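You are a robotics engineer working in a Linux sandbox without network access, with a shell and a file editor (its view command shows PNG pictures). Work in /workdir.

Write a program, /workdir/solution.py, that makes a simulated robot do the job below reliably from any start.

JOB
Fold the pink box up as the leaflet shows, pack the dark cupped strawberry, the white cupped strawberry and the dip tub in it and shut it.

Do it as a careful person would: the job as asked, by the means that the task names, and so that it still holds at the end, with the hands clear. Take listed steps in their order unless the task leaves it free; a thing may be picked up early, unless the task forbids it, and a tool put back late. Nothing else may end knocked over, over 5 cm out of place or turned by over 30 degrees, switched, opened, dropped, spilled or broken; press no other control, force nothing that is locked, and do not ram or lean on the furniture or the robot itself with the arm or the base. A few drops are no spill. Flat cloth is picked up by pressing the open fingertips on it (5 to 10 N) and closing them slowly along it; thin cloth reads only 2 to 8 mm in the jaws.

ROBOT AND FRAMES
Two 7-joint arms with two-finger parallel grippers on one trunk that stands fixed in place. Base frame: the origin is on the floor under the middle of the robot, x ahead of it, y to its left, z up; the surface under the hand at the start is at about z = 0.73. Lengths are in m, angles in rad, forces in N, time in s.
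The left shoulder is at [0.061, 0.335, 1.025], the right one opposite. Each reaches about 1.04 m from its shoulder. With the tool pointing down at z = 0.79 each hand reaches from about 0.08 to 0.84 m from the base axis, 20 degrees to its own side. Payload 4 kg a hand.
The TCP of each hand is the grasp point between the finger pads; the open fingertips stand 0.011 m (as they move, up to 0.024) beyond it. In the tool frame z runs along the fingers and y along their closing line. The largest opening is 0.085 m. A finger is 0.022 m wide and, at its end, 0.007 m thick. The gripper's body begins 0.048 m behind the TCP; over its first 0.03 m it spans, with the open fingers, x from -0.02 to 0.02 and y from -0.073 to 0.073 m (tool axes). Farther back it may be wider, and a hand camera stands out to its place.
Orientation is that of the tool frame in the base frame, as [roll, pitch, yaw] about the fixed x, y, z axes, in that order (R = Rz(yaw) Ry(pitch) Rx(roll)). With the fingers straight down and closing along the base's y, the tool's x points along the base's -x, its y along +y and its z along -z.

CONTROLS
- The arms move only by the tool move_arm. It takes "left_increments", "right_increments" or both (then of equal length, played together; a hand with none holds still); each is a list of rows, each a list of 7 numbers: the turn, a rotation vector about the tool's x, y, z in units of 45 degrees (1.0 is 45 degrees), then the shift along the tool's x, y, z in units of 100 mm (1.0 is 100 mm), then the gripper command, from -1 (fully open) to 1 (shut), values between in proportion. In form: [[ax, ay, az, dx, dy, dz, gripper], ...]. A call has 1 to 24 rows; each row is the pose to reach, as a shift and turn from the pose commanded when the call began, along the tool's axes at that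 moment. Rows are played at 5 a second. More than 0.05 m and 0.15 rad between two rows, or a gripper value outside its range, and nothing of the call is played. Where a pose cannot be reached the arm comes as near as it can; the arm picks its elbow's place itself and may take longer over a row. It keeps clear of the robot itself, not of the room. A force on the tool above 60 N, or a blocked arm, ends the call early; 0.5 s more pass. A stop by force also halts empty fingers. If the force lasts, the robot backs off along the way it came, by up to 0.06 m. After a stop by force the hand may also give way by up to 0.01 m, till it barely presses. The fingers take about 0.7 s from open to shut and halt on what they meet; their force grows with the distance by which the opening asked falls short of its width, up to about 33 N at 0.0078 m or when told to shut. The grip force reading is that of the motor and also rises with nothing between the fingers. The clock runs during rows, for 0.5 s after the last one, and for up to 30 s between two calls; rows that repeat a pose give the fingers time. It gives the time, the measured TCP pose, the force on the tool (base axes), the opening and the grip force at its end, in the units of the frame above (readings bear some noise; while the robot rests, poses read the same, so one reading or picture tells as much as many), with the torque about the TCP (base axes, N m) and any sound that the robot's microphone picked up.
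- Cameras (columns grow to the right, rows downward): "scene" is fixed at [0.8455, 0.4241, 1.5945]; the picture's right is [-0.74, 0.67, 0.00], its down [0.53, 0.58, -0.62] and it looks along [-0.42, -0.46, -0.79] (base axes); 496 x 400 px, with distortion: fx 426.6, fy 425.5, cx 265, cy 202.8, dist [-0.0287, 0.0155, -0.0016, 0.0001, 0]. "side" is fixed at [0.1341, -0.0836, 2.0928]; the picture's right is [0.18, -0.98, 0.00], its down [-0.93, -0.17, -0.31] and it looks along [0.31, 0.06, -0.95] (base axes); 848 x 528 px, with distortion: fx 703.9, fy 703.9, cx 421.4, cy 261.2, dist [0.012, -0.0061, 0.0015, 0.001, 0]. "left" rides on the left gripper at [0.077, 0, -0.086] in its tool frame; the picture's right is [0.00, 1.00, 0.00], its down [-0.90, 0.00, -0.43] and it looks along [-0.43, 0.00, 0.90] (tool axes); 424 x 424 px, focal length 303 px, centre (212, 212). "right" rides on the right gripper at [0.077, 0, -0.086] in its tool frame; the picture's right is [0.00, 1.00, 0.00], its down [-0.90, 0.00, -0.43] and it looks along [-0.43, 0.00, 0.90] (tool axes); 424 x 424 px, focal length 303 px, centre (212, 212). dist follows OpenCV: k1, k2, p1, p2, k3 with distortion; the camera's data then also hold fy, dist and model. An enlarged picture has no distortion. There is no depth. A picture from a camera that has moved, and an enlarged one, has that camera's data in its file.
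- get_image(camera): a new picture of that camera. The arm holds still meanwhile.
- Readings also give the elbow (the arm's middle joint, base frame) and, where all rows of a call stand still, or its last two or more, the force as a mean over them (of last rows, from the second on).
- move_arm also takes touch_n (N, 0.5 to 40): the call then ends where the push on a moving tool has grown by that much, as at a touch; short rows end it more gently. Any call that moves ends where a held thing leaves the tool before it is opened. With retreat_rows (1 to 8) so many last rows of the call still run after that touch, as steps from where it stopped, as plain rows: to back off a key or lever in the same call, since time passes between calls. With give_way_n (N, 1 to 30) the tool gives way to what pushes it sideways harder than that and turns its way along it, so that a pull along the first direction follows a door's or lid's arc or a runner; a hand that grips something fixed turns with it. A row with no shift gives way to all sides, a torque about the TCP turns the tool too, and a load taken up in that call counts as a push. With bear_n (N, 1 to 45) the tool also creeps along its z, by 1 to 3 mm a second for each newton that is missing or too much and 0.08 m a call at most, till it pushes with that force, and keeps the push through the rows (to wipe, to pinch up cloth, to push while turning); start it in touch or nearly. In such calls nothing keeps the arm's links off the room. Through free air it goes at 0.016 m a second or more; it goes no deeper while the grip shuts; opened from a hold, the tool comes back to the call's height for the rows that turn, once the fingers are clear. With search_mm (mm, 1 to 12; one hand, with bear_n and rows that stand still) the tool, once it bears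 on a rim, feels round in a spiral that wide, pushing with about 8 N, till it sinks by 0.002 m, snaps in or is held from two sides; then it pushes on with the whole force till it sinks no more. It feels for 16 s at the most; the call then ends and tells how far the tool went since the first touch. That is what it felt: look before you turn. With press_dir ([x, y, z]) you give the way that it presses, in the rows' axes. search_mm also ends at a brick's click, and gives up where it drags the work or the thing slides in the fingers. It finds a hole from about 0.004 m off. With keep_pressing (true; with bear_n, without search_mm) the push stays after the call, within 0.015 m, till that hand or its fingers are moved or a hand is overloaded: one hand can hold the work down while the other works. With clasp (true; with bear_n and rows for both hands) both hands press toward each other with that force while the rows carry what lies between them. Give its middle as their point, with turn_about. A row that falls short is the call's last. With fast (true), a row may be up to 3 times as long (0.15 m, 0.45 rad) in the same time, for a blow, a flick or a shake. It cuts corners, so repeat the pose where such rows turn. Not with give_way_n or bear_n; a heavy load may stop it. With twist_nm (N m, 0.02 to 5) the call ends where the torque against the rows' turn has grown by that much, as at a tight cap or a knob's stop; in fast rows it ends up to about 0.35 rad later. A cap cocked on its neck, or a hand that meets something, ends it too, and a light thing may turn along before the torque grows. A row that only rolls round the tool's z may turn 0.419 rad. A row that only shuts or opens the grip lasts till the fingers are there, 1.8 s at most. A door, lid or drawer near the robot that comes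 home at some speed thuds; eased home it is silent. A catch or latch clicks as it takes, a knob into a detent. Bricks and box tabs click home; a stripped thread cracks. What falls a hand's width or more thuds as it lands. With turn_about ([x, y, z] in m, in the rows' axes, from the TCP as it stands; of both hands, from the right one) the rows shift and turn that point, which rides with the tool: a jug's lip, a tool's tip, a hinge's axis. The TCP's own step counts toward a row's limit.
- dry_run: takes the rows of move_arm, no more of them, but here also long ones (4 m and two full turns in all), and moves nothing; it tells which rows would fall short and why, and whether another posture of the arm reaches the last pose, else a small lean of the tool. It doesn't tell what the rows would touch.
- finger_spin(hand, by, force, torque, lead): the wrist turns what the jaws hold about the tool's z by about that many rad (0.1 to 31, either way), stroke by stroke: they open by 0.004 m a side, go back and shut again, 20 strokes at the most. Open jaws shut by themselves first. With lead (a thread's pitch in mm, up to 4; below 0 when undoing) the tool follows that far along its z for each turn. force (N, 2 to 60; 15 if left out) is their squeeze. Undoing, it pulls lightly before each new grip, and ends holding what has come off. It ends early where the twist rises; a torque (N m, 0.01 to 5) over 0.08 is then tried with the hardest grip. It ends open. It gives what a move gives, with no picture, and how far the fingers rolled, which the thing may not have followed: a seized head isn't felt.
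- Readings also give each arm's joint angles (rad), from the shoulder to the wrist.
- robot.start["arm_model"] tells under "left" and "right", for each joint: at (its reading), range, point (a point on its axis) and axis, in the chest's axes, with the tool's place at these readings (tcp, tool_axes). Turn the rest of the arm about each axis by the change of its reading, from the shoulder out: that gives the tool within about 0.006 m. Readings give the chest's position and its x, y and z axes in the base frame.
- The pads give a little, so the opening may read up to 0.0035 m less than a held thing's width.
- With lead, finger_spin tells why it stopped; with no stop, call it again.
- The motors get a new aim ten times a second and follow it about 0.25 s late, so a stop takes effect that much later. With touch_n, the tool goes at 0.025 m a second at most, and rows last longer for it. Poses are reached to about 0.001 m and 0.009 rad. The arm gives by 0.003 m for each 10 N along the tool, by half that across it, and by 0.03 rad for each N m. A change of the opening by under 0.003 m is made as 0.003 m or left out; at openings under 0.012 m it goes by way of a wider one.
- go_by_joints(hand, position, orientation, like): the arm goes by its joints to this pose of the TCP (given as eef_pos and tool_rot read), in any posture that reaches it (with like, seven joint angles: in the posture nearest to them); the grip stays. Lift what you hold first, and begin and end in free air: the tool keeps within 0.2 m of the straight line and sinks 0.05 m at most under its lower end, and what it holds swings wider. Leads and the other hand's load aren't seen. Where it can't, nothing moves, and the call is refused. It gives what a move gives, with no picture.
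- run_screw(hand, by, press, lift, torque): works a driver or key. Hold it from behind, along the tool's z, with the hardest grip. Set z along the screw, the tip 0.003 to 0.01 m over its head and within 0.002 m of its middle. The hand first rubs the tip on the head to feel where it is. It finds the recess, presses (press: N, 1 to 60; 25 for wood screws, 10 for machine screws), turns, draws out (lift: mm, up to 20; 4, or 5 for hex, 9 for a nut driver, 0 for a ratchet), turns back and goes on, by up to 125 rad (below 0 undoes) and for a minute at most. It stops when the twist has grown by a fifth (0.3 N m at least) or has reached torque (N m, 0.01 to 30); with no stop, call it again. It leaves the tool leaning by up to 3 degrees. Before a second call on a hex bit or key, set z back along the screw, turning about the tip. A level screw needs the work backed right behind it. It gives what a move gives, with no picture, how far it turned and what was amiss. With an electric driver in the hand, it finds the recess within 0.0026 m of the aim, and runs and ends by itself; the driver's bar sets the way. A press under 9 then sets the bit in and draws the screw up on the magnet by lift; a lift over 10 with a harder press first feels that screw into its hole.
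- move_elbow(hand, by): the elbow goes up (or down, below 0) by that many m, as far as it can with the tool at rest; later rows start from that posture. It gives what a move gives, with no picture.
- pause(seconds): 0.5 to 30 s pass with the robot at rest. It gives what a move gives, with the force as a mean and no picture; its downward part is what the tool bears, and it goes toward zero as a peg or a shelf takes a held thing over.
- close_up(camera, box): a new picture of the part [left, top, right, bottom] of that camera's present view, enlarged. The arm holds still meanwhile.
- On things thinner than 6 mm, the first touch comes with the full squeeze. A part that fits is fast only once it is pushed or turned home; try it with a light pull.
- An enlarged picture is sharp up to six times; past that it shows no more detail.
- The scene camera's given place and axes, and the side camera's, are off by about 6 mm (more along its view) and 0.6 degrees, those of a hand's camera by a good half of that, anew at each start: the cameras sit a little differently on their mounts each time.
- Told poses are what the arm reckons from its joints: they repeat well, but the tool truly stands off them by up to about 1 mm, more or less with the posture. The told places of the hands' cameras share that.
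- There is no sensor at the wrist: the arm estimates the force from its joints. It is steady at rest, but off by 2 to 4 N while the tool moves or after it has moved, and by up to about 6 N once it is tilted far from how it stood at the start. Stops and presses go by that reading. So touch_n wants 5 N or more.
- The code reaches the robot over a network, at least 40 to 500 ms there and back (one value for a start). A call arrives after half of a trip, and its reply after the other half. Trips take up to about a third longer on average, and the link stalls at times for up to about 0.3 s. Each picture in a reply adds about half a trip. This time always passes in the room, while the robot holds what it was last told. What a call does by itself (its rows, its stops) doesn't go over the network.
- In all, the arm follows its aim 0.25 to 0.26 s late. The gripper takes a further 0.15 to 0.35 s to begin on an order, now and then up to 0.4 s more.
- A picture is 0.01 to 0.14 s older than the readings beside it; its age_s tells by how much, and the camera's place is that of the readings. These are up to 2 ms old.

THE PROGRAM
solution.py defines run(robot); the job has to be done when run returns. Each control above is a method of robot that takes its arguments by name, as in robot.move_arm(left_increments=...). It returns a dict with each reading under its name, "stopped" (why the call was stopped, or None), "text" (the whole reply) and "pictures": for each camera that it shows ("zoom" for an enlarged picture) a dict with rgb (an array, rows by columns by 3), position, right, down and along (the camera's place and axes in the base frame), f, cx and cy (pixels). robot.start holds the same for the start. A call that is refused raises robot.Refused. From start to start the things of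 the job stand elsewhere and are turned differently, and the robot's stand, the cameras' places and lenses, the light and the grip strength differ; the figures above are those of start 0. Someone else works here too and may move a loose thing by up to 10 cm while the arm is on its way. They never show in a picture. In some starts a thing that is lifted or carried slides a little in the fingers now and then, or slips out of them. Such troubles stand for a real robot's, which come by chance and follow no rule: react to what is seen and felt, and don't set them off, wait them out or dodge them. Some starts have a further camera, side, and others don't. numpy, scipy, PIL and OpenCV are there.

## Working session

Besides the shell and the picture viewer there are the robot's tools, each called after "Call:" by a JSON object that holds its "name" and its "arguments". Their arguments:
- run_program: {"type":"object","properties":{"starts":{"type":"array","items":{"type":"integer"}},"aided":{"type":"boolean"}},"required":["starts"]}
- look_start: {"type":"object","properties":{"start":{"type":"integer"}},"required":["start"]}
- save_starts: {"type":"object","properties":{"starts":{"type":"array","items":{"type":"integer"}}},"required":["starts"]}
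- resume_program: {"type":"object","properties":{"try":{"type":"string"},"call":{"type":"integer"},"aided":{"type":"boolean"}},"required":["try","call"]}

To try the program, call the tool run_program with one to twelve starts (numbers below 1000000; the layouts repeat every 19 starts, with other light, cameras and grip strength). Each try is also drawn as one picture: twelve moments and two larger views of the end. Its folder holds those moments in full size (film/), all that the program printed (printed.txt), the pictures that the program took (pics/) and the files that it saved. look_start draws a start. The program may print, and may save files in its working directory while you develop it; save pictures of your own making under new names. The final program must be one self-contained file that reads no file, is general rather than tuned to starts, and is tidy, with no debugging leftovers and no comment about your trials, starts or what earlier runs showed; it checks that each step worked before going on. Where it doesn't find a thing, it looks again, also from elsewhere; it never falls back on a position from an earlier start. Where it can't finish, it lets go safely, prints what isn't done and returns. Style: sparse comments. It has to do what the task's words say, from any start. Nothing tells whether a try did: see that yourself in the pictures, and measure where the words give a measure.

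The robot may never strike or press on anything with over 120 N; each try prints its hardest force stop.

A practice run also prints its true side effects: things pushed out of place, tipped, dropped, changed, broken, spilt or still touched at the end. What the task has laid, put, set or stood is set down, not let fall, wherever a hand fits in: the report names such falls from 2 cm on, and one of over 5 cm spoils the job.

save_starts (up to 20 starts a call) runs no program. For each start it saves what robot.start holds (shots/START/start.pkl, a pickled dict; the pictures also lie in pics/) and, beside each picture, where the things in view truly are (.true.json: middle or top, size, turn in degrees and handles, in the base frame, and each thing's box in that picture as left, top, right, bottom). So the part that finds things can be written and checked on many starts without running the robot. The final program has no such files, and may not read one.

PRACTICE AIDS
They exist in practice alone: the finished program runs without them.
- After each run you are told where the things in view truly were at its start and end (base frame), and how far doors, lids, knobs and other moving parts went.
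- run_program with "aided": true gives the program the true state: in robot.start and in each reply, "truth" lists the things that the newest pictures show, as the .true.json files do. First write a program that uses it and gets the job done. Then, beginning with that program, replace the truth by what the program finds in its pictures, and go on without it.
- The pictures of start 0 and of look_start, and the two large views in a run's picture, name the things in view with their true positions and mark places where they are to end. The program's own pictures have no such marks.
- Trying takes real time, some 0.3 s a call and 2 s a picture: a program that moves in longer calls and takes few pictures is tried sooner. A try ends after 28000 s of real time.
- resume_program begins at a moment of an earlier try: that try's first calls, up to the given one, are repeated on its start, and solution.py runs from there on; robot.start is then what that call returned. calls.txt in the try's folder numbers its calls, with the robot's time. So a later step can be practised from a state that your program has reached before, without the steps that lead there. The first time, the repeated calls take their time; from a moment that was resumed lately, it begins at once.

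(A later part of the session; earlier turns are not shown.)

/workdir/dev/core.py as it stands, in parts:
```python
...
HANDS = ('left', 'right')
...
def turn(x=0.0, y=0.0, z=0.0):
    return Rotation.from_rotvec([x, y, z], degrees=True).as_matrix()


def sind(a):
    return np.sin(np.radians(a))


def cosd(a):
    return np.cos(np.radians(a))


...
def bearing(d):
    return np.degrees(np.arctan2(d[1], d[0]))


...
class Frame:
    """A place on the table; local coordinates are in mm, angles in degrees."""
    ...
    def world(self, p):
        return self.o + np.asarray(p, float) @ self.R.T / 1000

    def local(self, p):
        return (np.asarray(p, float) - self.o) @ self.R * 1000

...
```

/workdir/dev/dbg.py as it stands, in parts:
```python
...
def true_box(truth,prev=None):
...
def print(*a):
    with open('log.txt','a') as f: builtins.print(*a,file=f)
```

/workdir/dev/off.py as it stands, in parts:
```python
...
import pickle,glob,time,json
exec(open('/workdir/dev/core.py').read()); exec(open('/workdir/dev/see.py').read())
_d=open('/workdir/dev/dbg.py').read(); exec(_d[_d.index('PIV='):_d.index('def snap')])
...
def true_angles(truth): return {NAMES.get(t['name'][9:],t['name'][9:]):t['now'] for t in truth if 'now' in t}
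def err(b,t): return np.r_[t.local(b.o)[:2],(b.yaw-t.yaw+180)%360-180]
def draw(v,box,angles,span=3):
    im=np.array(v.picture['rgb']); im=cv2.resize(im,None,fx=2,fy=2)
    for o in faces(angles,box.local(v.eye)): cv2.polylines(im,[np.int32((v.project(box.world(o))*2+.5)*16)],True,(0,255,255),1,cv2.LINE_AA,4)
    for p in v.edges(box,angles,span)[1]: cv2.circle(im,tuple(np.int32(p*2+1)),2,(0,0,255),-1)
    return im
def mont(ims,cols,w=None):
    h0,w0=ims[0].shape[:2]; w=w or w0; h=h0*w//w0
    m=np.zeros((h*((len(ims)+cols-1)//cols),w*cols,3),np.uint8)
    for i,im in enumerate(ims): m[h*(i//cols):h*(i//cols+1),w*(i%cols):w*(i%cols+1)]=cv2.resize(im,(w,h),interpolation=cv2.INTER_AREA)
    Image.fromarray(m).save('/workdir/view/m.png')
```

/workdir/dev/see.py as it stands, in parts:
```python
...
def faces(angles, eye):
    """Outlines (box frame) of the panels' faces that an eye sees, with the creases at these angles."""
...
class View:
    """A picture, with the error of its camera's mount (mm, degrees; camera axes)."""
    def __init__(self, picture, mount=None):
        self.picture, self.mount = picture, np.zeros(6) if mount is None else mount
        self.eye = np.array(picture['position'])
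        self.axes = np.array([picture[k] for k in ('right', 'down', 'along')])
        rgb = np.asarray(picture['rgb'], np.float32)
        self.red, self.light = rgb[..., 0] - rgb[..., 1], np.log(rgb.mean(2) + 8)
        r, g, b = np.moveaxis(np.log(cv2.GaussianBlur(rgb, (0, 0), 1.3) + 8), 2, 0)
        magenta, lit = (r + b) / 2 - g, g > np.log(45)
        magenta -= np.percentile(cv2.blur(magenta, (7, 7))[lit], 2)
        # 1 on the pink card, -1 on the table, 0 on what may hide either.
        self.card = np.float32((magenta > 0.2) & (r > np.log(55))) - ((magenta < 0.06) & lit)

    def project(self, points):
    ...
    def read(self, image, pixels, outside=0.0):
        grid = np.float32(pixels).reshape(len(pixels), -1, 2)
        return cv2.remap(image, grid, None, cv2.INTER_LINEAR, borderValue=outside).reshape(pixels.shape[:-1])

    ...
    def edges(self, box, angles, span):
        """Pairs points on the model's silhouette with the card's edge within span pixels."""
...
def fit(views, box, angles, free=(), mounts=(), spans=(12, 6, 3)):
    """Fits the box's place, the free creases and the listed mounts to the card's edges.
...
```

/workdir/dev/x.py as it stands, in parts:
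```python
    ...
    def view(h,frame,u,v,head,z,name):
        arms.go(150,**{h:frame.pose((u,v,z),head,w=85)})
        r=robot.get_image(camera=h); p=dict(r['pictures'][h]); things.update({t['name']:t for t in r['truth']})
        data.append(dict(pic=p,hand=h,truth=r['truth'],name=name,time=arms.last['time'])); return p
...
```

View /workdir/view/m.png

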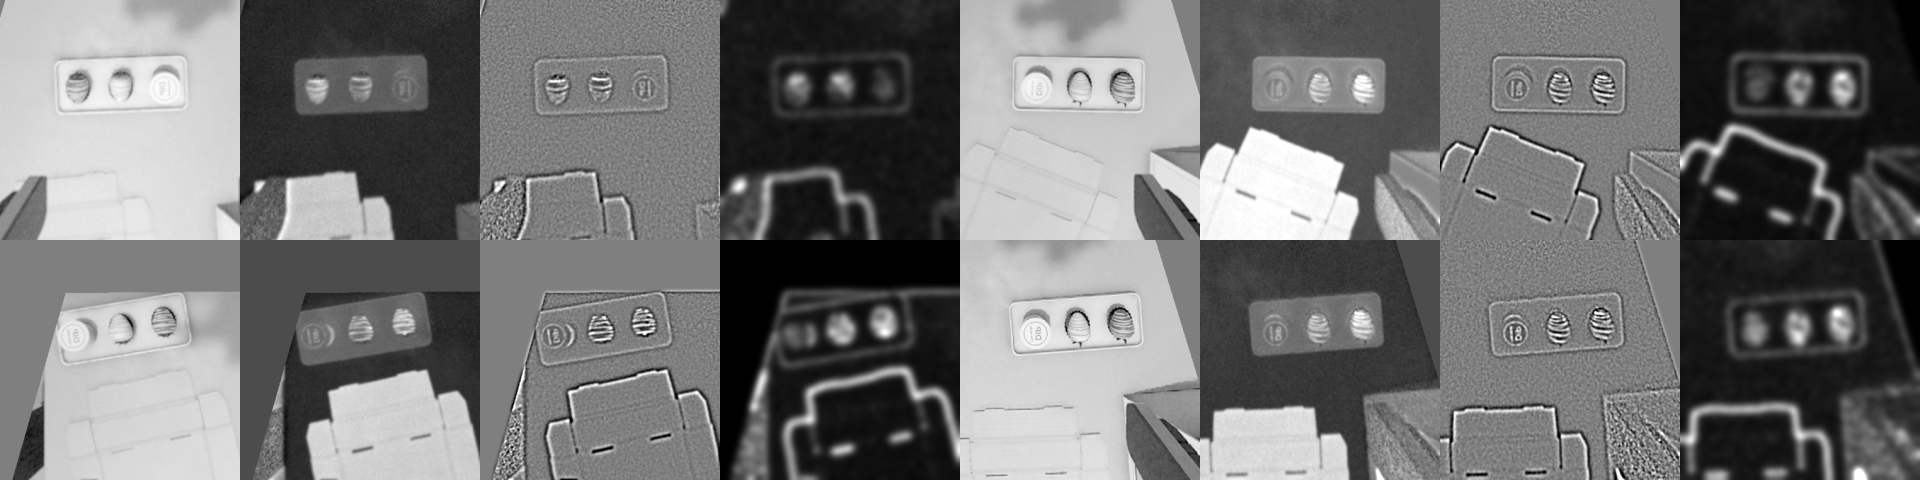

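```bash
cd /workdir && cat > dev/item.py <<'E'


def blur(image, sigma):
    return cv2.GaussianBlur(image, (0, 0), sigma)


def shifted(image, x, y):
    return cv2.warpAffine(image, np.float32([[1, 0, -x], [0, 1, -y]]), image.shape[::-1], borderValue=np.nan)


def top_view(view, image, around, z, far):
    """The picture laid on the plane at height z, one pixel a millimetre."""
    steps = np.arange(-far, far + 1.0)
    return view.read(image, view.project(around.world(np.stack(np.meshgrid(steps, steps, [z]), -1)[:, :, 0])), np.nan)


def peak(score, around, yaw=0.0):
    row, column = np.unravel_index(np.argmax(np.nan_to_num(score, nan=-9)), score.shape)
    far = len(score) // 2
    return Frame(*around.world((column - far, row - far, 0))[:2], around.yaw + yaw), (row, column)


def find_tub(view, around, far):
    """Finds the ring that is printed on the tub's lid."""
    light = blur(top_view(view, view.green, around, 35, far + 24), 0.8)
    ring = []
    for a in range(0, 360, 15):
        inside, on, outside = (shifted(light, r * cosd(a), r * sind(a)) for r in (15.5, 18.5, 21.5))
        ring.append(np.minimum(inside, outside) - on)
    score = np.sort(np.nan_to_num(ring), 0)[6:15].mean(0)
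    tub, at = peak(score, around)
    return tub, score[at]


def find_berry(view, around, far, dark):
    """Finds a berry by its stripes, which lie across it, and then the dark rim of its oval cup."""
    light, red = (top_view(view, image, around, 30, far + 24) for image in (view.green, view.magenta))
    light, red = (blur(image, 0.8) - blur(image, 2.5) for image in (light, red))
    dy, dx = np.gradient(light)
    grain = np.array([blur(dx * dx - dy * dy, 3), blur(2 * dx * dy, 3)])
    way = np.array([blur(g, 7) for g in grain])
    way /= np.hypot(*way) + 1e-9
    score = np.min([shifted(grain[0], x, y) * way[0] + shifted(grain[1], x, y) * way[1]
                    for x, y in [(0, 0)] + [(9 * cosd(a), 9 * sind(a)) for a in range(0, 360, 45)]], 0)
    score = blur(np.sqrt(np.maximum(np.nan_to_num(score), 0)), 3)
    kind = blur(light * red, 6) / np.sqrt(blur(light * light, 6) * blur(red * red, 6) + 1e-12)
    if dark is not None:
        score[(kind > -0.6) != dark] = 0
    berry, at = peak(score, around)
    berry = Frame(berry.x, berry.y, around.yaw + bearing(way[:, at[0], at[1]]) / 2)
    light = blur(top_view(view, view.green, berry, 16, 44), 0.8)
    rim = np.mean([np.clip(np.nan_to_num(shifted(light, 28 * cosd(a), 23 * sind(a)) - shifted(light, 24 * cosd(a), 19 * sind(a))), 0, 0.5)
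                   for a in range(0, 360, 10)], 0)[32:-32, 32:-32]
    cup, edge = peak(blur(rim, 1), berry)
    return cup, score[at], kind[at], rim[edge], berry
E
sed -i 's/        magenta, lit = (r + b) \/ 2 - g, g > np.log(45)/        self.green, self.magenta = np.log(rgb[..., 1] + 16), np.log((rgb[..., 0] + 16) \/ (rgb[..., 1] + 16))\n&/' dev/see.py
sed -i "s#exec(open('/workdir/dev/see.py').read())#&; exec(open('/workdir/dev/item.py').read())#" dev/off.py
cat > /tmp/a.py <<'E'
exec(open('/workdir/dev/off.py').read())
for s in range(101,111):
    data,M=pickle.load(open(f'runs/054_start{s}/data.pkl','rb'))
    T={t['name']:t for d in data for t in d['truth']}
    for d in data[6:]:
        v=View(d['pic'],M['right']); line=f"{s} {d['name'][:6]:6}"
        for n in (['dark cupped strawberry','white cupped strawberry','dip tub'] if d['name']=='survey' else [d['name']]):
            t=T[n]; f=Frame(*t['centre'][:2],t['yaw']+90)
            a=Frame(f.x+.004,f.y-.003,0)
            if 'tub' in n:
                b,sc=find_tub(v,a,150); line+=f" | tub {f.local(b.o)[:2].round(1)} {sc:.3f}"
            else:
                b,sc,k,rim,b0=find_berry(v,a,25,None); line+=f" | {n[0]} {f.local(b0.o)[:2].round(0)} {f.local(b.o)[:2].round(1)} {(b.yaw-f.yaw+90)%180-90:.0f} s={sc:.3f} k={k:.2f} r={rim:.2f}"
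        print(line)
E
time python3 /tmp/a.py
```

```text
101 survey | d [6. 2.] [-1.2  0.7] -4 s=0.047 k=-0.45 r=0.46 | w [-31.  10.] [-20.   -2.7] -3 s=0.015 k=-0.49 r=0.07 | tub [67.8  7.4] 0.115
101 survey | d [6. 4.] [-0.2  1.3] -1 s=0.050 k=-0.53 r=0.41 | w [18.  3.] [6.2 5.2] -12 s=0.019 k=0.11 r=0.25 | tub [62.9  4.2] 0.101
101 dark c | d [6. 0.] [-1.   1.1] 1 s=0.063 k=-0.03 r=0.48
101 dark c | d [7. 0.] [-2.2  1.2] 7 s=0.064 k=0.16 r=0.44
101 white  | w [-29.  10.] [-18.5   0.5] -8 s=0.023 k=-0.49 r=0.10
101 white  | w [-24.  -6.] [-13.2  -1. ] 5 s=0.026 k=-0.41 r=0.14
101 dip tu | tub [62.8  7.2] 0.046
101 dip tu | tub [-1. -0.] 0.145
102 survey | d [ 9. -0.] [ 1.  -0.6] 1 s=0.075 k=-0.12 r=0.43 | w [19. -3.] [7.2 0. ] -10 s=0.040 k=-0.67 r=0.20 | tub [140.1  -2.3] 0.157
102 survey | d [12. -1.] [-0.1 -0.7] 5 s=0.081 k=0.15 r=0.42 | w [17.  0.] [ 5.1 -1.3] 7 s=0.035 k=0.11 r=0.24 | tub [70.4  6.3] 0.200
102 dark c | d [ 8. -1.] [ 0.8 -0.2] 7 s=0.077 k=0.13 r=0.43
102 dark c | d [ 9. -2.] [-1.4  0.7] 16 s=0.067 k=0.22 r=0.40
102 white  | w [-30.   8.] [-23.1   0. ] -12 s=0.030 k=-0.40 r=0.13
102 white  | w [22.  1.] [25.1 14.4] 18 s=0.037 k=-0.35 r=0.19
102 dip tu | tub [0. 0.] 0.130
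102 dip tu | tub [0. 0.] 0.208
103 survey | d [-6.  1.] [ 0.5 -1.3] 3 s=0.123 k=-0.83 r=0.48 | w [10.  0.] [ 0.9 -0.4] 3 s=0.055 k=-0.70 r=0.45 | tub [0.7 0.7] 0.209
103 survey | d [ 8. -1.] [ 0.5 -0.6] 2 s=0.113 k=-0.45 r=0.49 | w [13. -1.] [1.5 0.4] -5 s=0.060 k=-0.66 r=0.43 | tub [0.  1.4] 0.274
103 dark c | d [ 5. -1.] [-0.   0.4] -1 s=0.100 k=-0.36 r=0.42
103 dark c | d [3. 0.] [ 1.8 -0. ] 1 s=0.083 k=-0.13 r=0.39
103 white  | w [11. -2.] [ 0.8 -0.1] -6 s=0.075 k=-0.89 r=0.34
103 white  | w [13. -3.] [ 0.9 -0.5] -6 s=0.075 k=-0.89 r=0.36
103 dip tu | tub [-0.7  0.7] 0.290
103 dip tu | tub [0.  1.4] 0.359
104 survey | d [-8.  2.] [-0.2 -1.6] 10 s=0.088 k=-0.92 r=0.44 | w [7. 4.] [-3.8 -1.3] 25 s=0.029 k=-0.90 r=0.35 | tub [ 1. -1.] 0.095
104 survey | d [-51.  46.] [nan nan] nan s=0.000 k=-0.14 r=0.00 | w [30.  0.] [42.  0.] -7 s=0.043 k=-0.56 r=0.10 | tub [72.   0.7] 0.112
104 dark c | d [ 2. -1.] [-1.   0.1] -3 s=0.074 k=-0.62 r=0.44
104 dark c | d [ 7. -0.] [ 1.  -1.1] -0 s=0.074 k=-0.21 r=0.37
104 white  | w [25. -0.] [13.4 -1.2] -27 s=0.052 k=-0.60 r=0.18
104 white  | w [18. -3.] [ 6.3 -0.3] -9 s=0.062 k=-0.53 r=0.23
104 dip tu | tub [ 1. -1.] 0.134
104 dip tu | tub [ 1. -0.] 0.241
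105 survey | d [ 3. -1.] [ 1.1 -0.6] 2 s=0.066 k=-0.85 r=0.44 | w [26.  0.] [15.2 -3.5] -13 s=0.043 k=-0.79 r=0.13 | tub [0. 0.] 0.124
105 survey | d [ 8. -1.] [ 0.2 -1.1] 2 s=0.082 k=-0.71 r=0.48 | w [-10. -22.] [-13.1 -33.5] 65 s=0.033 k=-0.75 r=0.14 | tub [0. 0.] 0.110
105 dark c | d [ 5. -1.] [ 0.3 -0.6] -7 s=0.069 k=-0.63 r=0.44
105 dark c | d [9. 0.] [ 2.  -0.1] -4 s=0.071 k=-0.27 r=0.41
105 white  | w [26.  1.] [14.6 -0.5] -23 s=0.054 k=-0.68 r=0.16
105 white  | w [20. -3.] [8.2 0.7] -13 s=0.056 k=-0.55 r=0.21
105 dip tu | tub [-0.2  1. ] 0.097
105 dip tu | tub [-0.2  1. ] 0.214
106 survey | d [-8.  5.] [-1.2  0.9] 13 s=0.110 k=-0.89 r=0.38 | w [7. 4.] [-1.8  1.3] 14 s=0.046 k=-0.92 r=0.38 | tub [-0.9 -1.1] 0.257
106 survey | d [-55.  41.] [nan nan] nan s=0.000 k=nan r=0.00 | w [-20.  14.] [-11.2   5.5] -47 s=0.020 k=-0.68 r=0.20 | tub [69.1  0.8] 0.179
106 dark c | d [4. 1.] [-1.   1.8] -6 s=0.080 k=-0.49 r=0.44
106 dark c | d [12.  3.] [-0.2  1.2] -2 s=0.074 k=-0.03 r=0.37
106 white  | w [11. -2.] [-0.2  1.5] -18 s=0.068 k=-0.87 r=0.37
106 white  | w [10. -0.] [-1.8  1.3] -8 s=0.075 k=-0.91 r=0.42
106 dip tu | tub [-1.  -0.1] 0.205
106 dip tu | tub [-1.  -0.1] 0.403
107 survey | d [ 2. 13.] [1.4 3.7] -44 s=0.062 k=-0.90 r=0.31 | w [26. -2.] [32.6 -2.2] -41 s=0.008 k=-0.23 r=0.15 | tub [67.2 11.2] 0.067
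107 survey | d [56. 41.] [nan nan] nan s=0.000 k=nan r=0.00 | w [56. 41.] [nan nan] nan s=0.000 k=nan r=0.00 | tub [179.4 101.2] 0.000
107 dark c | d [4. 1.] [-1.7  0.9] 1 s=0.077 k=-0.35 r=0.45
107 dark c | d [7. 0.] [1.2 1.1] 2 s=0.086 k=0.13 r=0.42
107 white  | w [10. -1.] [-1.9  0.7] -14 s=0.038 k=-0.85 r=0.36
107 white  | w [19. -1.] [10.5  1.2] -10 s=0.048 k=-0.42 r=0.20
107 dip tu | tub [-1.4 -1.7] 0.121
107 dip tu | tub [-1.2 -0.7] 0.180
108 survey | d [12. -0.] [0.1 0.5] 2 s=0.077 k=-0.24 r=0.47 | w [14.  1.] [2.  1.6] -2 s=0.029 k=-0.09 r=0.33 | tub [-1.1  0.8] 0.127
108 survey | d [ 6. -1.] [-0.  -0.1] 10 s=0.066 k=-0.66 r=0.42 | w [ -2. -23.] [  3.1 -12. ] 67 s=0.022 k=-0.75 r=0.13 | tub [-1.1  0.8] 0.076
108 dark c | d [1. 0.] [0.1 1.3] -6 s=0.064 k=-0.50 r=0.44
108 dark c | d [20.  0.] [14.6  3.8] -6 s=0.062 k=0.28 r=0.23
108 white  | w [26.  1.] [15.4  1.1] -22 s=0.048 k=-0.57 r=0.16
108 white  | w [22. -3.] [12.4  1.6] -13 s=0.048 k=-0.41 r=0.19
108 dip tu | tub [-1.1  0.8] 0.117
108 dip tu | tub [-1.1  0.8] 0.163
109 survey | d [7. 1.] [-1.8  0.8] 6 s=0.089 k=-0.23 r=0.46 | w [15.  0.] [3.3 0.3] 5 s=0.036 k=0.05 r=0.24 | tub [-2.1 -0.6] 0.177
109 survey | d [-2.  2.] [-0.4  0.5] 8 s=0.102 k=-0.74 r=0.49 | w [14.  1.] [2.3 0.5] 0 s=0.038 k=-0.17 r=0.31 | tub [67.4  2.3] 0.210
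109 dark c | d [5. 0.] [-2.   0.4] 5 s=0.084 k=0.01 r=0.48
109 dark c | d [ 7. -1.] [-2.1  1.5] 15 s=0.071 k=0.09 r=0.41
109 white  | w [-31.   9.] [-23.6  -4.5] -7 s=0.029 k=-0.60 r=0.10
109 white  | w [-26.  -7.] [-14.6   1.1] 9 s=0.036 k=-0.56 r=0.14
109 dip tu | tub [-1.2 -0.8] 0.078
109 dip tu | tub [-1.2 -0.8] 0.214
110 survey | d [-3.  1.] [ 2.1 -2. ] 4 s=0.093 k=-0.87 r=0.45 | w [9. 0.] [ 2.  -0.4] 12 s=0.037 k=-0.85 r=0.42 | tub [0.9 1.1] 0.229
110 survey | d [ 6. -0.] [ 2.2 -1.7] 7 s=0.085 k=-0.86 r=0.42 | w [10. -2.] [ 2.3 -0.5] -2 s=0.031 k=-0.92 r=0.34 | tub [0.7 2.1] 0.239
110 dark c | d [ 6. -2.] [ 0.4 -0.7] -6 s=0.088 k=-0.13 r=0.45
110 dark c | d [ 9. -1.] [ 3.2 -0.8] -1 s=0.084 k=0.05 r=0.45
110 white  | w [15. -3.] [3.9 0.2] -21 s=0.055 k=-0.80 r=0.32
110 white  | w [13. -4.] [ 1.2 -0.8] -13 s=0.059 k=-0.89 r=0.37
110 dip tu | tub [0.9 1.1] 0.219
110 dip tu | tub [0.7 2.1] 0.321
real	0m6.534s
user	0m6.241s
sys	0m0.696s
```

```bash
cd /workdir && python3 - <<'E'
s=open('dev/item.py').read()
s=s[:s.index('def find_tub')]+'''def find_tub(view, around, far):
    """Finds the ring that is printed on the tub's plain lid."""
    light = blur(top_view(view, view.green, around, 35, far + 24), 0.8)
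    inside, on, outside = np.array([[shifted(light, r * cosd(a), r * sind(a)) for a in range(0, 360, 15)] for r in (15.5, 18.5, 21.5)])
    rough = abs(inside - outside) + abs(inside - np.roll(inside, 1, 0))
    score = np.clip((np.minimum(inside, outside) - on) / (rough + 0.03), -1, 1).mean(0)
    tub, at = peak(score, around)
    return tub, score[at]


def find_berry(view, around, far, dark):
    """Finds an oval that is redder than its ground or has a dark rim, all the way round."""
    light, red = (top_view(view, image, around, 18, far + 34) for image in (view.green, view.magenta))
    fine, body, tint = blur(light, 0.8), blur(red, 2.5), blur(red, 1.2)
    scores, yaws = [], range(0, 180, 15)
    for yaw in yaws:
        def at(image, a, r):
            return shifted(image, *(turn(z=yaw) @ ((26 + r) * cosd(a), (21 + r) * sind(a), 0))[:2])
        scores.append(np.mean([np.clip(np.maximum((at(fine, a, 2) - at(fine, a, -2)) / 0.5, (at(body, a, -5) - at(tint, a, 3)) / 0.2), 0, 1)
                               for a in range(0, 360, 15)], 0))
    score = np.max(scores, 0)
    berry, at = peak(score, around)
    stripes = np.gradient(blur(red, 1))
    r,c=at
    yy,xx=np.mgrid[:len(red),:len(red)]; m=np.hypot(yy-r,xx-c)<14
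    g=(stripes[1]+1j*stripes[0])[m]; gl=np.gradient(fine); gl=(gl[1]+1j*gl[0])[m]
    berry.info=(np.array(scores)[:,r,c].argmax()*15+around.yaw, np.degrees(np.angle((g*g).sum()))/2+around.yaw, np.degrees(np.angle((gl*gl).sum()))/2+around.yaw, np.median(light[m])-np.nanmedian(light[abs(np.hypot(yy-r,xx-c)-30)<2]), np.mean(red[m]), light[m].std(), np.percentile(light[m],90)-np.median(light[m]))
    return berry, score[at]
'''
open('dev/item.py','w').write(s)
E
cat > /tmp/a.py <<'E'
exec(open('/workdir/dev/off.py').read())
for s in range(101,111):
    data,M=pickle.load(open(f'runs/054_start{s}/data.pkl','rb'))
    T={t['name']:t for d in data for t in d['truth']}
    for d in data[6:]:
        v=View(d['pic'],M['right']); line=f"{s} {d['name'][:6]:6}"
        for n in (['dark cupped strawberry','white cupped strawberry','dip tub'] if d['name']=='survey' else [d['name']]):
            t=T[n]; f=Frame(*t['centre'][:2],t['yaw']+90)
            a=Frame(f.x+.004,f.y-.003,0)
            if 'tub' in n:
                b,sc=find_tub(v,a,150); line+=f" | tub {f.local(b.o)[:2].round(1)} {sc:.2f}"
            else:
                b,sc=find_berry(v,a,25,None); i=b.info; line+=f" | {n[0]} {f.local(b.o)[:2].round(1)} {sc:.2f} "+' '.join(f"{(y-f.yaw+90)%180-90:.0f}" for y in i[:3])+' '+' '.join(f'{x:.2f}' for x in i[3:])
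        print(line)
E
time python3 /tmp/a.py
```

```text
101 survey | d [-0.  1.] 0.93 2 -8 -3 -0.62 0.23 0.23 0.29 | w [1. 1.] 0.82 2 -1 5 -0.09 0.14 0.21 0.14 | tub [-1. -0.] 0.92
101 survey | d [-0.1  2. ] 0.89 2 -11 -3 -0.49 0.24 0.26 0.27 | w [-0.  1.] 0.72 2 -3 9 -0.10 0.14 0.19 0.15 | tub [63.9  4.2] 0.35
101 dark c | d [0. 0.] 0.99 2 -11 -1 -0.99 0.21 0.26 0.36
101 dark c | d [-0.  1.] 0.93 2 -0 4 -1.00 0.21 0.36 0.51
101 white  | w [1. 1.] 0.87 2 -2 0 -0.52 0.15 0.19 0.22
101 white  | w [1. 1.] 0.88 2 2 5 -0.36 0.15 0.31 0.45
101 dip tu | tub [-1.  1.] 0.33
101 dip tu | tub [-1. -0.] 0.77
102 survey | d [ 0.9 -1.1] 0.94 -3 3 1 -0.75 0.23 0.30 0.37 | w [ 1.  -0.1] 0.87 -3 2 12 -0.07 0.14 0.17 0.19 | tub [0.1 1. ] 1.00
102 survey | d [0.1 1. ] 0.94 -3 -2 3 -0.60 0.21 0.27 0.33 | w [ 0.9 -1.1] 0.88 -3 4 6 -0.19 0.14 0.21 0.27 | tub [70.4  5.3] 0.47
102 dark c | d [ 1.9 -1.1] 0.95 -3 7 3 -0.91 0.22 0.35 0.58
102 dark c | d [-1.   0.1] 0.91 12 8 5 -1.01 0.20 0.31 0.58
102 white  | w [ 0.9 -1.1] 0.89 -3 2 -0 -0.41 0.16 0.23 0.32
102 white  | w [-1.   0.1] 0.90 12 2 -2 -0.17 0.15 0.21 0.23
102 dip tu | tub [0. 0.] 0.58
102 dip tu | tub [-0.9  1.1] 0.91
103 survey | d [ 0.7 -0.7] 1.00 0 2 4 -0.73 0.25 0.41 0.55 | w [ 0.7 -2.1] 0.95 0 2 1 -0.15 0.18 0.22 0.22 | tub [0. 0.] 0.99
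103 survey | d [1.4 0. ] 1.00 0 1 2 -0.68 0.25 0.38 0.54 | w [ 0.7 -0.7] 0.92 0 1 2 -0.12 0.17 0.21 0.25 | tub [0.7 0.7] 1.00
103 dark c | d [1.4 1.4] 0.94 0 0 -0 -0.79 0.23 0.39 0.68
103 dark c | d [1.4 0. ] 0.90 0 2 2 -1.12 0.22 0.37 0.70
103 white  | w [3.5 0.7] 0.79 0 -1 -0 -0.03 0.18 0.24 0.17
103 white  | w [-1.4 -0. ] 0.88 15 1 0 -0.22 0.20 0.31 0.39
103 dip tu | tub [0.  1.4] 1.00
103 dip tu | tub [0.  1.4] 0.97
104 survey | d [-0. -2.] 0.98 -1 10 10 -0.53 0.34 0.31 0.32 | w [-1. -1.] 0.84 -1 10 8 -0.16 0.24 0.14 0.17 | tub [ 1. -1.] 0.72
104 survey | d [-61.   56.1] nan 89 -3 29 -0.35 0.03 0.08 0.08 | w [-1. -1.] 0.94 -1 0 3 -0.17 0.25 0.16 0.20 | tub [ 1. -1.] 0.52
104 dark c | d [-1. -1.] 0.93 -1 -2 -3 -0.79 0.34 0.36 0.55
104 dark c | d [ 1. -1.] 0.90 -1 5 2 -0.53 0.32 0.38 0.58
104 white  | w [ 1. -0.] 0.80 -1 -1 3 -0.20 0.26 0.21 0.22
104 white  | w [-3.  -1.9] 0.83 -16 3 12 -0.11 0.28 0.21 0.22
104 dip tu | tub [ 1. -0.] 0.83
104 dip tu | tub [ 1. -0.] 0.94
105 survey | d [ 0.2 -1. ] 0.96 9 -0 1 -0.60 0.36 0.29 0.30 | w [0. 0.] 0.83 -6 -1 9 -0.20 0.26 0.13 0.16 | tub [0. 0.] 1.00
105 survey | d [1.  0.2] 0.97 -6 1 2 -0.57 0.36 0.30 0.34 | w [ 0.2 -1. ] 0.83 -6 4 41 -0.15 0.27 0.22 0.23 | tub [0. 0.] 0.99
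105 dark c | d [2.  0.3] 0.94 9 -4 -4 -0.72 0.36 0.33 0.44
105 dark c | d [2.  0.3] 0.91 -6 0 -1 -0.51 0.34 0.38 0.53
105 white  | w [ 0.2 -1. ] 0.75 -6 -6 6 -0.23 0.27 0.21 0.22
105 white  | w [-2.  -0.3] 0.83 -6 2 4 -0.19 0.30 0.22 0.29
105 dip tu | tub [-0.2  1. ] 0.66
105 dip tu | tub [-0.2  1. ] 0.94
106 survey | d [0. 0.] 0.96 -11 10 11 -0.66 0.30 0.40 0.61 | w [0. 0.] 0.81 4 8 8 -0.10 0.21 0.19 0.17 | tub [-0.9 -1.1] 1.00
106 survey | d [-65.7  50.5] nan -86 -52 -9 -0.28 -0.04 0.06 0.05 | w [ 0.1 -1. ] 0.96 4 1 2 -0.20 0.23 0.22 0.24 | tub [69.1  0.8] 0.32
106 dark c | d [-0.1  2. ] 0.97 4 -6 -5 -0.96 0.28 0.40 0.74
106 dark c | d [-0.1  1. ] 0.89 4 8 1 -0.91 0.27 0.40 0.72
106 white  | w [-7.1  0.5] 0.86 34 -5 51 -0.28 0.22 0.38 0.21
106 white  | w [-3.1  0.8] 0.87 -11 1 4 -0.17 0.25 0.25 0.27
106 dip tu | tub [-1.  -0.1] 0.69
106 dip tu | tub [-1.  -0.1] 1.00
107 survey | d [-1.7  1.4] 0.84 2 -11 -9 -0.56 0.27 0.35 0.38 | w [-1.7  1.4] 0.77 2 -10 -1 -0.07 0.18 0.24 0.25 | tub [67.1  6.1] 0.33
107 survey | d [67.5 48. ] nan -13 nan -10 0.10 -0.03 0.04 0.03 | w [67.5 48. ] nan -13 nan nan nan nan nan nan | tub [167.8 109. ] 0.05
107 dark c | d [-2.9  0.7] 0.95 17 3 -0 -0.70 0.26 0.27 0.41
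107 dark c | d [1.2 0.7] 0.92 2 3 4 -0.53 0.26 0.30 0.55
107 white  | w [-6.1  0.4] 0.76 62 -0 54 -0.33 0.18 0.16 0.14
107 white  | w [-3.7  1.9] 0.83 2 7 1 -0.16 0.22 0.19 0.17
107 dip tu | tub [-1.4 -1.7] 0.68
107 dip tu | tub [-1.2 -0.7] 0.92
108 survey | d [-0.2  1. ] 0.99 -6 3 3 -0.51 0.24 0.27 0.39 | w [0. 0.] 0.81 -6 3 46 -0.08 0.16 0.20 0.21 | tub [-1.1  0.8] 1.00
108 survey | d [ 1.1 -0.8] 0.95 -6 17 12 -0.53 0.23 0.24 0.32 | w [1.  0.2] 0.71 -36 13 40 -0.08 0.15 0.21 0.27 | tub [-1.1  0.8] 0.98
108 dark c | d [1.8 1.3] 0.93 9 -2 -5 -0.67 0.25 0.30 0.37
108 dark c | d [2.  0.3] 0.88 -6 5 -3 -0.62 0.24 0.34 0.47
108 white  | w [0.8 1.1] 0.73 -6 -5 1 -0.31 0.16 0.20 0.30
108 white  | w [-1.1  0.8] 0.82 -6 -0 7 -0.20 0.20 0.17 0.22
108 dip tu | tub [-1.3  1.8] 0.92
108 dip tu | tub [-0.2  1. ] 0.88
109 survey | d [-1.8  1.3] 0.97 -10 8 5 -0.56 0.25 0.35 0.47 | w [-0.8  1.2] 0.89 5 5 6 -0.12 0.16 0.17 0.21 | tub [-2.1 -0.6] 1.00
109 survey | d [-0.8  1.2] 0.98 5 8 8 -0.49 0.26 0.34 0.38 | w [-1.   0.2] 0.90 5 4 5 0.13 0.17 0.16 0.22 | tub [68.6  3.1] 0.48
109 dark c | d [-0.8  1.2] 0.99 5 3 0 -1.11 0.24 0.33 0.59
109 dark c | d [-1.8  1.3] 0.93 -10 10 5 -0.88 0.23 0.36 0.52
109 white  | w [-0.8  1.2] 0.91 5 0 2 -0.55 0.20 0.20 0.18
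109 white  | w [0. 0.] 0.93 5 6 7 -0.18 0.18 0.32 0.37
109 dip tu | tub [-1.2 -0.8] 0.37
109 dip tu | tub [-1.2 -0.8] 0.81
110 survey | d [ 1.2 -1.9] 0.97 -8 6 7 -0.61 0.28 0.38 0.49 | w [ 2.1 -0.7] 0.89 -8 7 5 -0.12 0.20 0.23 0.24 | tub [0.9 1.1] 1.00
110 survey | d [ 3.2 -1.6] 0.96 -8 8 8 -0.57 0.27 0.38 0.53 | w [-4.1  0.5] 0.79 -23 -10 -59 -0.06 0.18 0.34 0.20 | tub [0.7 2.1] 1.00
110 dark c | d [-0.9 -1.1] 0.97 7 2 -3 -0.76 0.23 0.34 0.65
110 dark c | d [ 2.2 -1.7] 0.96 7 -0 1 -0.56 0.23 0.35 0.66
110 white  | w [ 2.1 -0.7] 0.82 -8 -3 -3 -0.12 0.17 0.21 0.16
110 white  | w [-1.9 -1.2] 0.87 -8 3 19 -0.09 0.20 0.24 0.24
110 dip tu | tub [0.9 1.1] 0.90
110 dip tu | tub [0.9 1.1] 1.00
real	0m12.165s
user	0m11.969s
sys	0m1.098s
```

```bash
cd /workdir && python3 - <<'E'
s=open('dev/item.py').read()
s=s[:s.index('def peak')]+'''def peak(score, around):
    row, column = np.unravel_index(np.argmax(np.nan_to_num(score)), score.shape)
    far = len(score) // 2
    return Frame(*around.world((column - far, row - far, 0))[:2], around.yaw), score[row, column], (row, column)


def find_tubs(view, around, far):
    """Finds the ring that is printed on the tub's plain lid."""
    light = blur(top_view(view, view.green, around, 35, far + 24), 0.8)
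    inside, on, outside = np.array([[shifted(light, r * cosd(a), r * sind(a)) for a in range(0, 360, 15)] for r in (15.5, 18.5, 21.5)])
    rough = abs(inside - outside) + abs(inside - np.roll(inside, 1, 0))
    tub, score, _ = peak(blur(np.clip((np.minimum(inside, outside) - on) / (rough + 0.03), -1, 1).mean(0), 0.6), around)
    return [tub] if score > 0.5 else []


def ovals(view, around, far, yaws):
    """How much of a cup's oval about each place is darker or redder within than without."""
    light, red = (top_view(view, image, around, 18, far + 32) for image in (view.green, view.redness))
    light, body, ground = blur(light, 0.8), blur(red, 2.5), blur(red, 1.2)

    def step(yaw, a):
        def at(image, r):
            return shifted(image, *(turn(z=yaw) @ ((26 + r) * cosd(a), (21 + r) * sind(a), 0))[:2])
        return np.clip(np.maximum((at(light, 2) - at(light, -2)) / 0.5, (at(body, -5) - at(ground, 3)) / 0.2), 0, 1)

    return blur(np.max([np.mean([step(yaw, a) for a in range(0, 360, 15)], 0) for yaw in yaws], 0), 1)[32:-32, 32:-32]


def find_berries(view, around, far):
    """The cupped berries in sight, darkest first; each frame's x runs along its berry, across the stripes."""
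    score, found = ovals(view, around, far, range(0, 180, 30)), []
    radius = np.hypot(*np.mgrid[-32:33, -32:33])
    for _ in range(6):
        berry, best, (row, column) = peak(score, around)
        cv2.circle(score, (int(column), int(row)), 30, 0, -1)
        if not best > 0.45:
            break
        light, red = (top_view(view, image, berry, 28, 32) for image in (view.green, view.redness))
        dy, dx = np.gradient(blur(red, 1))
        grain = (dx + 1j * dy)[radius < 14] ** 2
        berry = Frame(berry.x, berry.y, berry.yaw + np.angle(grain.sum(), deg=True) / 2)
        berry,best2,_ = peak(ovals(view, berry, 8, [0]), berry)
        found.append((berry, best, best2, np.sqrt(abs(grain.mean())), abs(grain.sum())/abs(grain).sum(), np.sqrt(np.median(abs(grain))), red[radius < 14].mean()-np.median(red[radius>30])))
    return found
'''
open('dev/item.py','w').write(s)
E
sed -i 's/self.magenta = /self.redness = /' dev/see.py
cat > /tmp/a.py <<'E'
exec(open('/workdir/dev/off.py').read())
R={}
for s in range(101,111):
    data,M=pickle.load(open(f'runs/054_start{s}/data.pkl','rb'))
    T={t['name']:t for d in data for t in d['truth']}
    for d in data[3:]:
        v=View(d['pic'],M['right'])
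        a=Frame(*(v.eye+v.axes[2]*.2)[:2],0)
        for b,*i in find_berries(v,a,170):
            n=min(['dark cupped strawberry','white cupped strawberry','dip tub'],key=lambda n:np.linalg.norm(b.o[:2]-T[n]['centre'][:2]))
            f=Frame(*T[n]['centre'][:2],T[n]['yaw']+90); e=f.local(b.o)[:2]
            R.setdefault((n[:5] if np.linalg.norm(e)<15 else 'other',d['name']=='survey', d['name']=='cal'),[]).append([*e,(b.yaw-f.yaw+90)%180-90,*i])
np.set_printoptions(precision=3)
for k,r in sorted(R.items()):
    r=np.array(r); print(k,len(r)); print('  ',np.nanmin(r,0)); print('  ',np.nanmedian(r,0)); print('  ',np.nanmax(r,0))
    if k[0]=='other': print(r[r[:,4]>.55])
E
time python3 /tmp/a.py
```

```text
('dark ', False, False) 45
   [-11.76   -1.585 -51.312   0.502   0.4     0.005   0.214   0.007   0.155]
   [-0.259  0.169  4.092  0.854  0.857  0.008  0.389  0.01   0.185]
   [ 2.351  8.325 48.613  0.942  0.956  0.014  0.613  0.016  0.235]
('dark ', False, True) 4
   [-2.578 -2.36   2.905  0.617  0.501  0.009  0.379  0.008  0.084]
   [-2.045  0.314  9.261  0.816  0.772  0.013  0.47   0.014  0.168]
   [ 1.384  1.554 78.766  0.922  0.927  0.015  0.74   0.021  0.191]
('dark ', True, False) 17
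   [-1.687 -1.783 -6.564  0.766  0.762  0.006  0.324  0.008  0.165]
   [0.071 0.036 3.404 0.927 0.899 0.015 0.657 0.015 0.194]
   [ 2.941  1.95  12.035  0.968  0.982  0.021  0.736  0.02   0.218]
('dip t', False, False) 18
   [ -9.649 -10.638 -42.741   0.477   0.388   0.007   0.026   0.011   0.006]
   [  5.205  -8.14  -23.093   0.577   0.524   0.019   0.251   0.026   0.07 ]
   [10.17  10.667 50.717  0.676  0.664  0.031  0.654  0.045  0.172]
('dip t', False, True) 2
   [-6.355 -1.316 -3.889  0.503  0.42   0.005  0.057  0.01   0.025]
   [-1.813  3.022 -0.851  0.514  0.45   0.009  0.399  0.012  0.03 ]
   [2.728 7.361 2.188 0.525 0.48  0.012 0.741 0.015 0.036]
('dip t', True, False) 12
   [ -4.339 -12.325 -24.757   0.456   0.377   0.005   0.085   0.007  -0.029]
   [ 3.453 -5.54  -3.703  0.513  0.464  0.011  0.379  0.013  0.034]
   [ 8.543 10.945 32.383  0.591  0.525  0.028  0.744  0.029  0.067]
('other', False, False) 205
   [-171.429 -172.749  -88.951    0.452    0.307    0.       0.012    0.001   -0.261]
   [-15.716 -12.073   1.722   0.526   0.481   0.006   0.432   0.005   0.071]
   [217.451 154.414  89.95    0.689   0.631   0.036   0.992   0.048   0.353]
[[ -91.817  -71.914  -24.203    0.618    0.616    0.021    0.873    0.007    0.024]
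 [  65.839 -101.564  -59.336    0.66     0.577    0.001    0.18     0.003    0.121]
 [  60.558  -93.144   48.713    0.592    0.569    0.029    0.864    0.011    0.025]
 [ -16.643   15.164   88.288    0.643    0.605    0.032    0.143    0.048      nan]
 [  60.862  -24.09    52.297    0.558    0.551    0.014    0.727    0.008   -0.041]
 [ 144.661  -10.258   82.43     0.689    0.628    0.002    0.21     0.003    0.284]
 [ -15.716   18.6    -23.881    0.589    0.578    0.032    0.578    0.014    0.168]
 [  11.063  -10.215  -30.956    0.633    0.631    0.023    0.556    0.021    0.077]
 [ -19.665    6.133   -8.57     0.604    0.567    0.03     0.428    0.031      nan]
 [ 148.522   19.862   -5.577    0.655    0.63     0.002    0.201    0.003    0.057]
 [ -12.474    9.034  -18.373    0.615    0.579    0.036    0.546    0.024      nan]
 [ -14.459   16.973  -29.916    0.61     0.606    0.036    0.624    0.015    0.166]
 [  95.54    -6.356   11.009    0.629    0.569    0.011    0.807    0.003    0.2  ]
 [-119.092  -26.327   -8.708    0.648    0.572    0.01     0.244    0.002    0.315]
 [-113.457  -26.133  -52.463    0.615    0.61     0.001    0.135    0.002    0.062]
 [-117.091  -19.874   83.165    0.623    0.565    0.002    0.418    0.002    0.028]
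 [-111.273  -20.925  -86.071    0.63     0.576    0.001    0.077    0.002    0.017]
 [ -88.157    3.583  -25.188    0.604    0.608    0.001    0.192    0.002    0.232]]
('other', False, True) 148
   [-455.454 -428.727  -88.558    0.456    0.308    0.001    0.044    0.001   -0.081]
   [-30.142 -28.769  14.085   0.541   0.495   0.013   0.821   0.003   0.335]
   [436.519 428.99   89.969   0.72    0.632   0.037   0.995   0.013   0.407]
[[-441.583   25.341  -74.387    0.675    0.588    0.005    0.749    0.003    0.332]
 [-455.454 -120.965   67.611    0.636    0.557    0.013    0.898    0.003    0.132]
 [-413.227  -14.637  -57.543    0.666    0.561    0.018    0.913    0.002      nan]
 [ 233.699 -262.125   61.242    0.675    0.573    0.01     0.849    0.003    0.386]
 [ 390.691 -109.468   12.733    0.636    0.562    0.004    0.527    0.003    0.166]
 [ 417.229   31.327  -52.186    0.679    0.578    0.015    0.912    0.002    0.294]
 [ 436.519   13.866  -78.009    0.676    0.626    0.001    0.059    0.003    0.23 ]
 [-157.324  384.172   -1.879    0.661    0.566    0.017    0.888    0.003    0.165]
 [ 432.277   -3.825  -63.027    0.712    0.632    0.005    0.637    0.003    0.388]
 [-145.351  428.99   -16.62     0.694    0.587    0.018    0.911    0.002    0.37 ]
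 [ 215.084   -8.957   62.932    0.671    0.551    0.017    0.839    0.004    0.399]
 [-136.701  207.573   29.769    0.662    0.556    0.024    0.916    0.004    0.361]
 [ 206.736   -6.465   80.611    0.669    0.554    0.015    0.883    0.003      nan]
 [ 375.71   -63.985  -41.162    0.663    0.606    0.001    0.128    0.003    0.371]
 [ -12.482  388.888  -20.163    0.641    0.564    0.009    0.89     0.002    0.293]
 [ 353.229  -61.622  -28.817    0.575    0.564    0.022    0.532    0.007    0.007]
 [-350.728   20.996  -82.847    0.67     0.575    0.008    0.888    0.002    0.384]
 [ -89.413 -428.727   34.74     0.72     0.631    0.006    0.877    0.002    0.354]
 [ 125.764 -384.028  -15.23     0.63     0.553    0.013    0.955    0.002    0.191]]
('other', True, False) 41
   [-124.307 -136.289  -89.307    0.464    0.393    0.       0.01     0.001    0.056]
   [ 26.816 -16.462  19.732   0.531   0.495   0.002   0.274   0.002   0.298]
   [223.959 121.103  84.771   0.629   0.621   0.023   0.984   0.018   0.383]
[[  66.228 -101.597   75.665    0.614    0.621    0.001    0.23     0.003    0.374]
 [ 200.29  -113.304  -30.212    0.602    0.592    0.001    0.216    0.001    0.36 ]
 [ 148.112  -60.657  -67.848    0.587    0.581    0.       0.02     0.002    0.304]
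 [-123.693  -22.649  -38.546    0.599    0.575    0.001    0.136    0.002    0.361]]
('white', False, False) 60
   [ -3.212  -1.465 -11.154   0.682   0.66    0.022   0.723   0.02    0.084]
   [-0.078  0.286  0.907  0.76   0.76   0.04   0.821  0.035  0.118]
   [ 2.229  3.875 14.318  0.863  0.877  0.064  0.911  0.058  0.169]
('white', False, True) 2
   [ -5.465  -1.867 -13.317   0.616   0.61    0.017   0.518   0.018   0.08 ]
   [-4.759 -0.255 -7.781  0.628  0.613  0.018  0.522  0.02   0.109]
   [-4.052  1.358 -2.244  0.64   0.615  0.02   0.526  0.022  0.138]
('white', True, False) 18
   [-2.068 -3.909 -3.615  0.684  0.655  0.014  0.591  0.014  0.087]
   [ 0.423 -0.19   2.163  0.797  0.802  0.024  0.852  0.019  0.101]
   [1.399 1.887 8.44  0.915 0.919 0.038 0.901 0.034 0.141]
real	0m57.444s
user	1m9.437s
sys	0m13.979s
```

```bash
cd /workdir && python3 - <<'E'
s=open('dev/item.py').read()
s=s[:s.index('def find_berries')]+'''def find_berries(view, around, far):
    """The cupped berries in sight, darkest first; each frame's x runs along its berry, across the stripes."""
    score, found = ovals(view, around, far, range(0, 180, 30)), []
    radius = np.hypot(*np.mgrid[-32:33, -32:33])
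    for _ in range(6):
        berry, best, (row, column) = peak(score, around)
        cv2.circle(score, (int(column), int(row)), 30, 0, -1)
        if not best > 0.6:
            break
        light, red = (blur(top_view(view, image, berry, 30, 32), 0.8) for image in (view.green, view.redness))
        slopes = [(dx + 1j * dy)[radius < 14] for dy, dx in (np.gradient(light / 4), np.gradient(red))]
        grain = sum((s * s / (abs(s * s) + 1e-4)).mean() for s in slopes) / 2
        berry = Frame(berry.x, berry.y, berry.yaw + np.angle(grain, deg=True) / 2)
        if np.isnan(grain): continue
        berry, best, _ = peak(ovals(view, berry, 8, [0]), berry)
        darkness = 5 * red[radius < 14].mean() - np.median(light[radius < 14]) + np.nanmedian(light[radius > 30])
        found.append((berry, best, abs(grain), darkness))
    return found
'''
open('dev/item.py','w').write(s)
E
sed -i 's/r\[:,4\]>.55/(r[:,3]>.55)\&(r[:,4]>.15)/' /tmp/a.py
time python3 /tmp/a.py
```

```text
('dark ', False, False) 43
   [-2.267 -1.747 -3.12   0.728  0.22   1.062]
   [-0.205  0.159  1.326  0.869  0.352  1.788]
   [ 2.821  1.655 10.31   0.964  0.485  2.418]
('dark ', False, True) 4
   [ -2.578  -2.873 -56.202   0.464   0.045   1.369]
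   [-0.696  0.307  6.637  0.77   0.352  1.542]
   [ 1.387  2.567 12.855  0.933  0.435  1.808]
('dark ', True, False) 17
   [-1.687 -1.83  -4.969  0.769  0.259  1.464]
   [0.071 0.045 2.028 0.92  0.457 1.802]
   [2.941 1.95  9.535 0.982 0.548 2.397]
('dip t', False, False) 6
   [-11.032 -10.377 -37.312   0.542   0.127   0.236]
   [  6.365  -8.37  -32.553   0.612   0.306   0.594]
   [10.441  9.882 -9.128  0.653  0.401  1.056]
('other', False, False) 23
   [-154.638 -102.149  -67.989    0.511    0.003    0.222]
   [-28.916 -10.215 -15.794   0.568   0.042   1.507]
   [148.639 147.631  84.221   0.655   0.391   2.084]
[[-91.825 -71.896 -24.612   0.617   0.168   1.09 ]
 [ 11.063 -10.215 -33.22    0.627   0.36    1.015]
 [-20.074   6.382 -17.272   0.565   0.391   0.302]
 [-12.529   9.534 -23.646   0.575   0.331   0.397]
 [-14.639  15.57  -52.315   0.554   0.238   0.411]]
('other', False, True) 49
   [-454.583 -429.021  -89.179    0.485    0.007    0.742]
   [-27.609   9.078  12.658   0.532   0.051   1.625]
   [436.466 429.007  77.967   0.652   0.159   2.288]
[]
('other', True, False) 8
   [-126.803 -117.41   -82.448    0.508    0.002    1.54 ]
   [ 11.6   -56.714 -11.007   0.539   0.006   1.752]
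   [202.055 119.395  51.618   0.612   0.022   2.08 ]
[]
('white', False, False) 60
   [-3.185 -1.55  -8.493  0.656  0.307  0.718]
   [-0.121  0.346  2.295  0.757  0.479  1.146]
   [ 2.471  3.883 13.42   0.88   0.599  1.656]
('white', False, True) 2
   [-3.857 -1.486 -8.643  0.606  0.201  0.888]
   [-3.814  0.487  0.539  0.613  0.227  1.034]
   [-3.77   2.459  9.721  0.62   0.252  1.18 ]
('white', True, False) 18
   [-2.072 -3.887 -1.932  0.659  0.257  0.713]
   [ 0.243 -0.303  2.948  0.8    0.412  0.964]
   [ 1.526  1.95  10.898  0.918  0.535  1.436]
real	0m40.542s
user	0m58.265s
sys	0m11.997s
```

```bash
cd /workdir
cat > /tmp/b.py <<'E'
exec(open('/workdir/dev/off.py').read())
L=[pickle.load(open(f,'rb')) for f in sorted(glob.glob('runs/051_start0/look*.pkl'))]
M={h:np.zeros(6) for h in HANDS}
tb=true_box(L[0]['truth'])
for h in HANDS:
    vs=[View(d['pic'],M[h]) for d in L[:9] if d['hand']==h]
    # calibrate with box fixed
    for span in (12,6,3):
        pairs=[v.edges(tb,{},span) for v in vs]
        def mis(x):
            M[h][:]=x
            return np.concatenate([((v.project(tb.world(m@np.concatenate(faces({},tb.local(v.eye)))))-f)*n).sum(1) for v,(m,f,n,_) in zip(vs,pairs)]+[x/[4,4,4,.4,.4,.4]])
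        M[h][:]=least_squares(mis,M[h].copy(),loss='cauchy').x
print(M); pickle.dump(M,open('runs/051_start0/M.pk','wb'))
ang={}; ims=[]; prev=tb
for d in L[8:]:
    ang.update(true_angles(d['truth']))
    if d['name']=='item': continue
    if d['name'] in('open','packed'): ang['back']=45
    if d['name'] in('tucked','shut'): ang['back']=90
    t=true_box(d['truth'],prev); prev=t
    v=View(d['pic'],M[d['hand']])
    b,_,sh=fit([v],Frame(t.x+.003,t.y-.003,t.yaw+1),ang)
    print(d['name'],d['hand'],err(b,t),round(sh,2))
    im=draw(v,b,ang); cv2.putText(im,d['name'],(5,40),0,1.5,(255,255,0),3); ims.append(im)
mont(ims,5,390)
E
python3 /tmp/b.py
```

```text
{'left': array([-2.32, -1.43, -0.31, -0.03, -0.19,  0.25]), 'right': array([ 0.46,  6.13,  5.86,  0.28, -0.2 ,  0.03])}
held left [-0.61  0.92 -0.01] 0.76
held left [-0.22  0.61  0.08] 0.81
sides left [-0.25  1.36  0.04] 0.84
bears left [0.04 0.97 0.2 ] 0.79
bears right [-0.67 -1.57  0.09] 0.94
swap right [-0.47 -1.43 -0.15] 0.84
fears right [-0.52 -1.42 -0.16] 0.82
nudged right [-0.61 -1.68 -0.13] 0.82
rolled right [-0.7  -1.98 -0.11] 0.82
rolled left [0.   1.53 0.06] 0.91
lidheld left [-0.32  1.56  0.03] 0.79
wings left [0.09 1.53 0.15] 0.67
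flap left [-0.18  1.3  -0.02] 0.67
open right [-0.81 -2.26  0.08] 0.79
open right [-0.87 -2.27  0.13] 0.78
open right [-0.8  -2.31  0.04] 0.77
packed right [-0.78 -2.08  0.13] 0.79
tucked right [-0.44 -2.99 -0.42] 0.83
shut right [-0.03 -2.5  -0.22] 0.78
```

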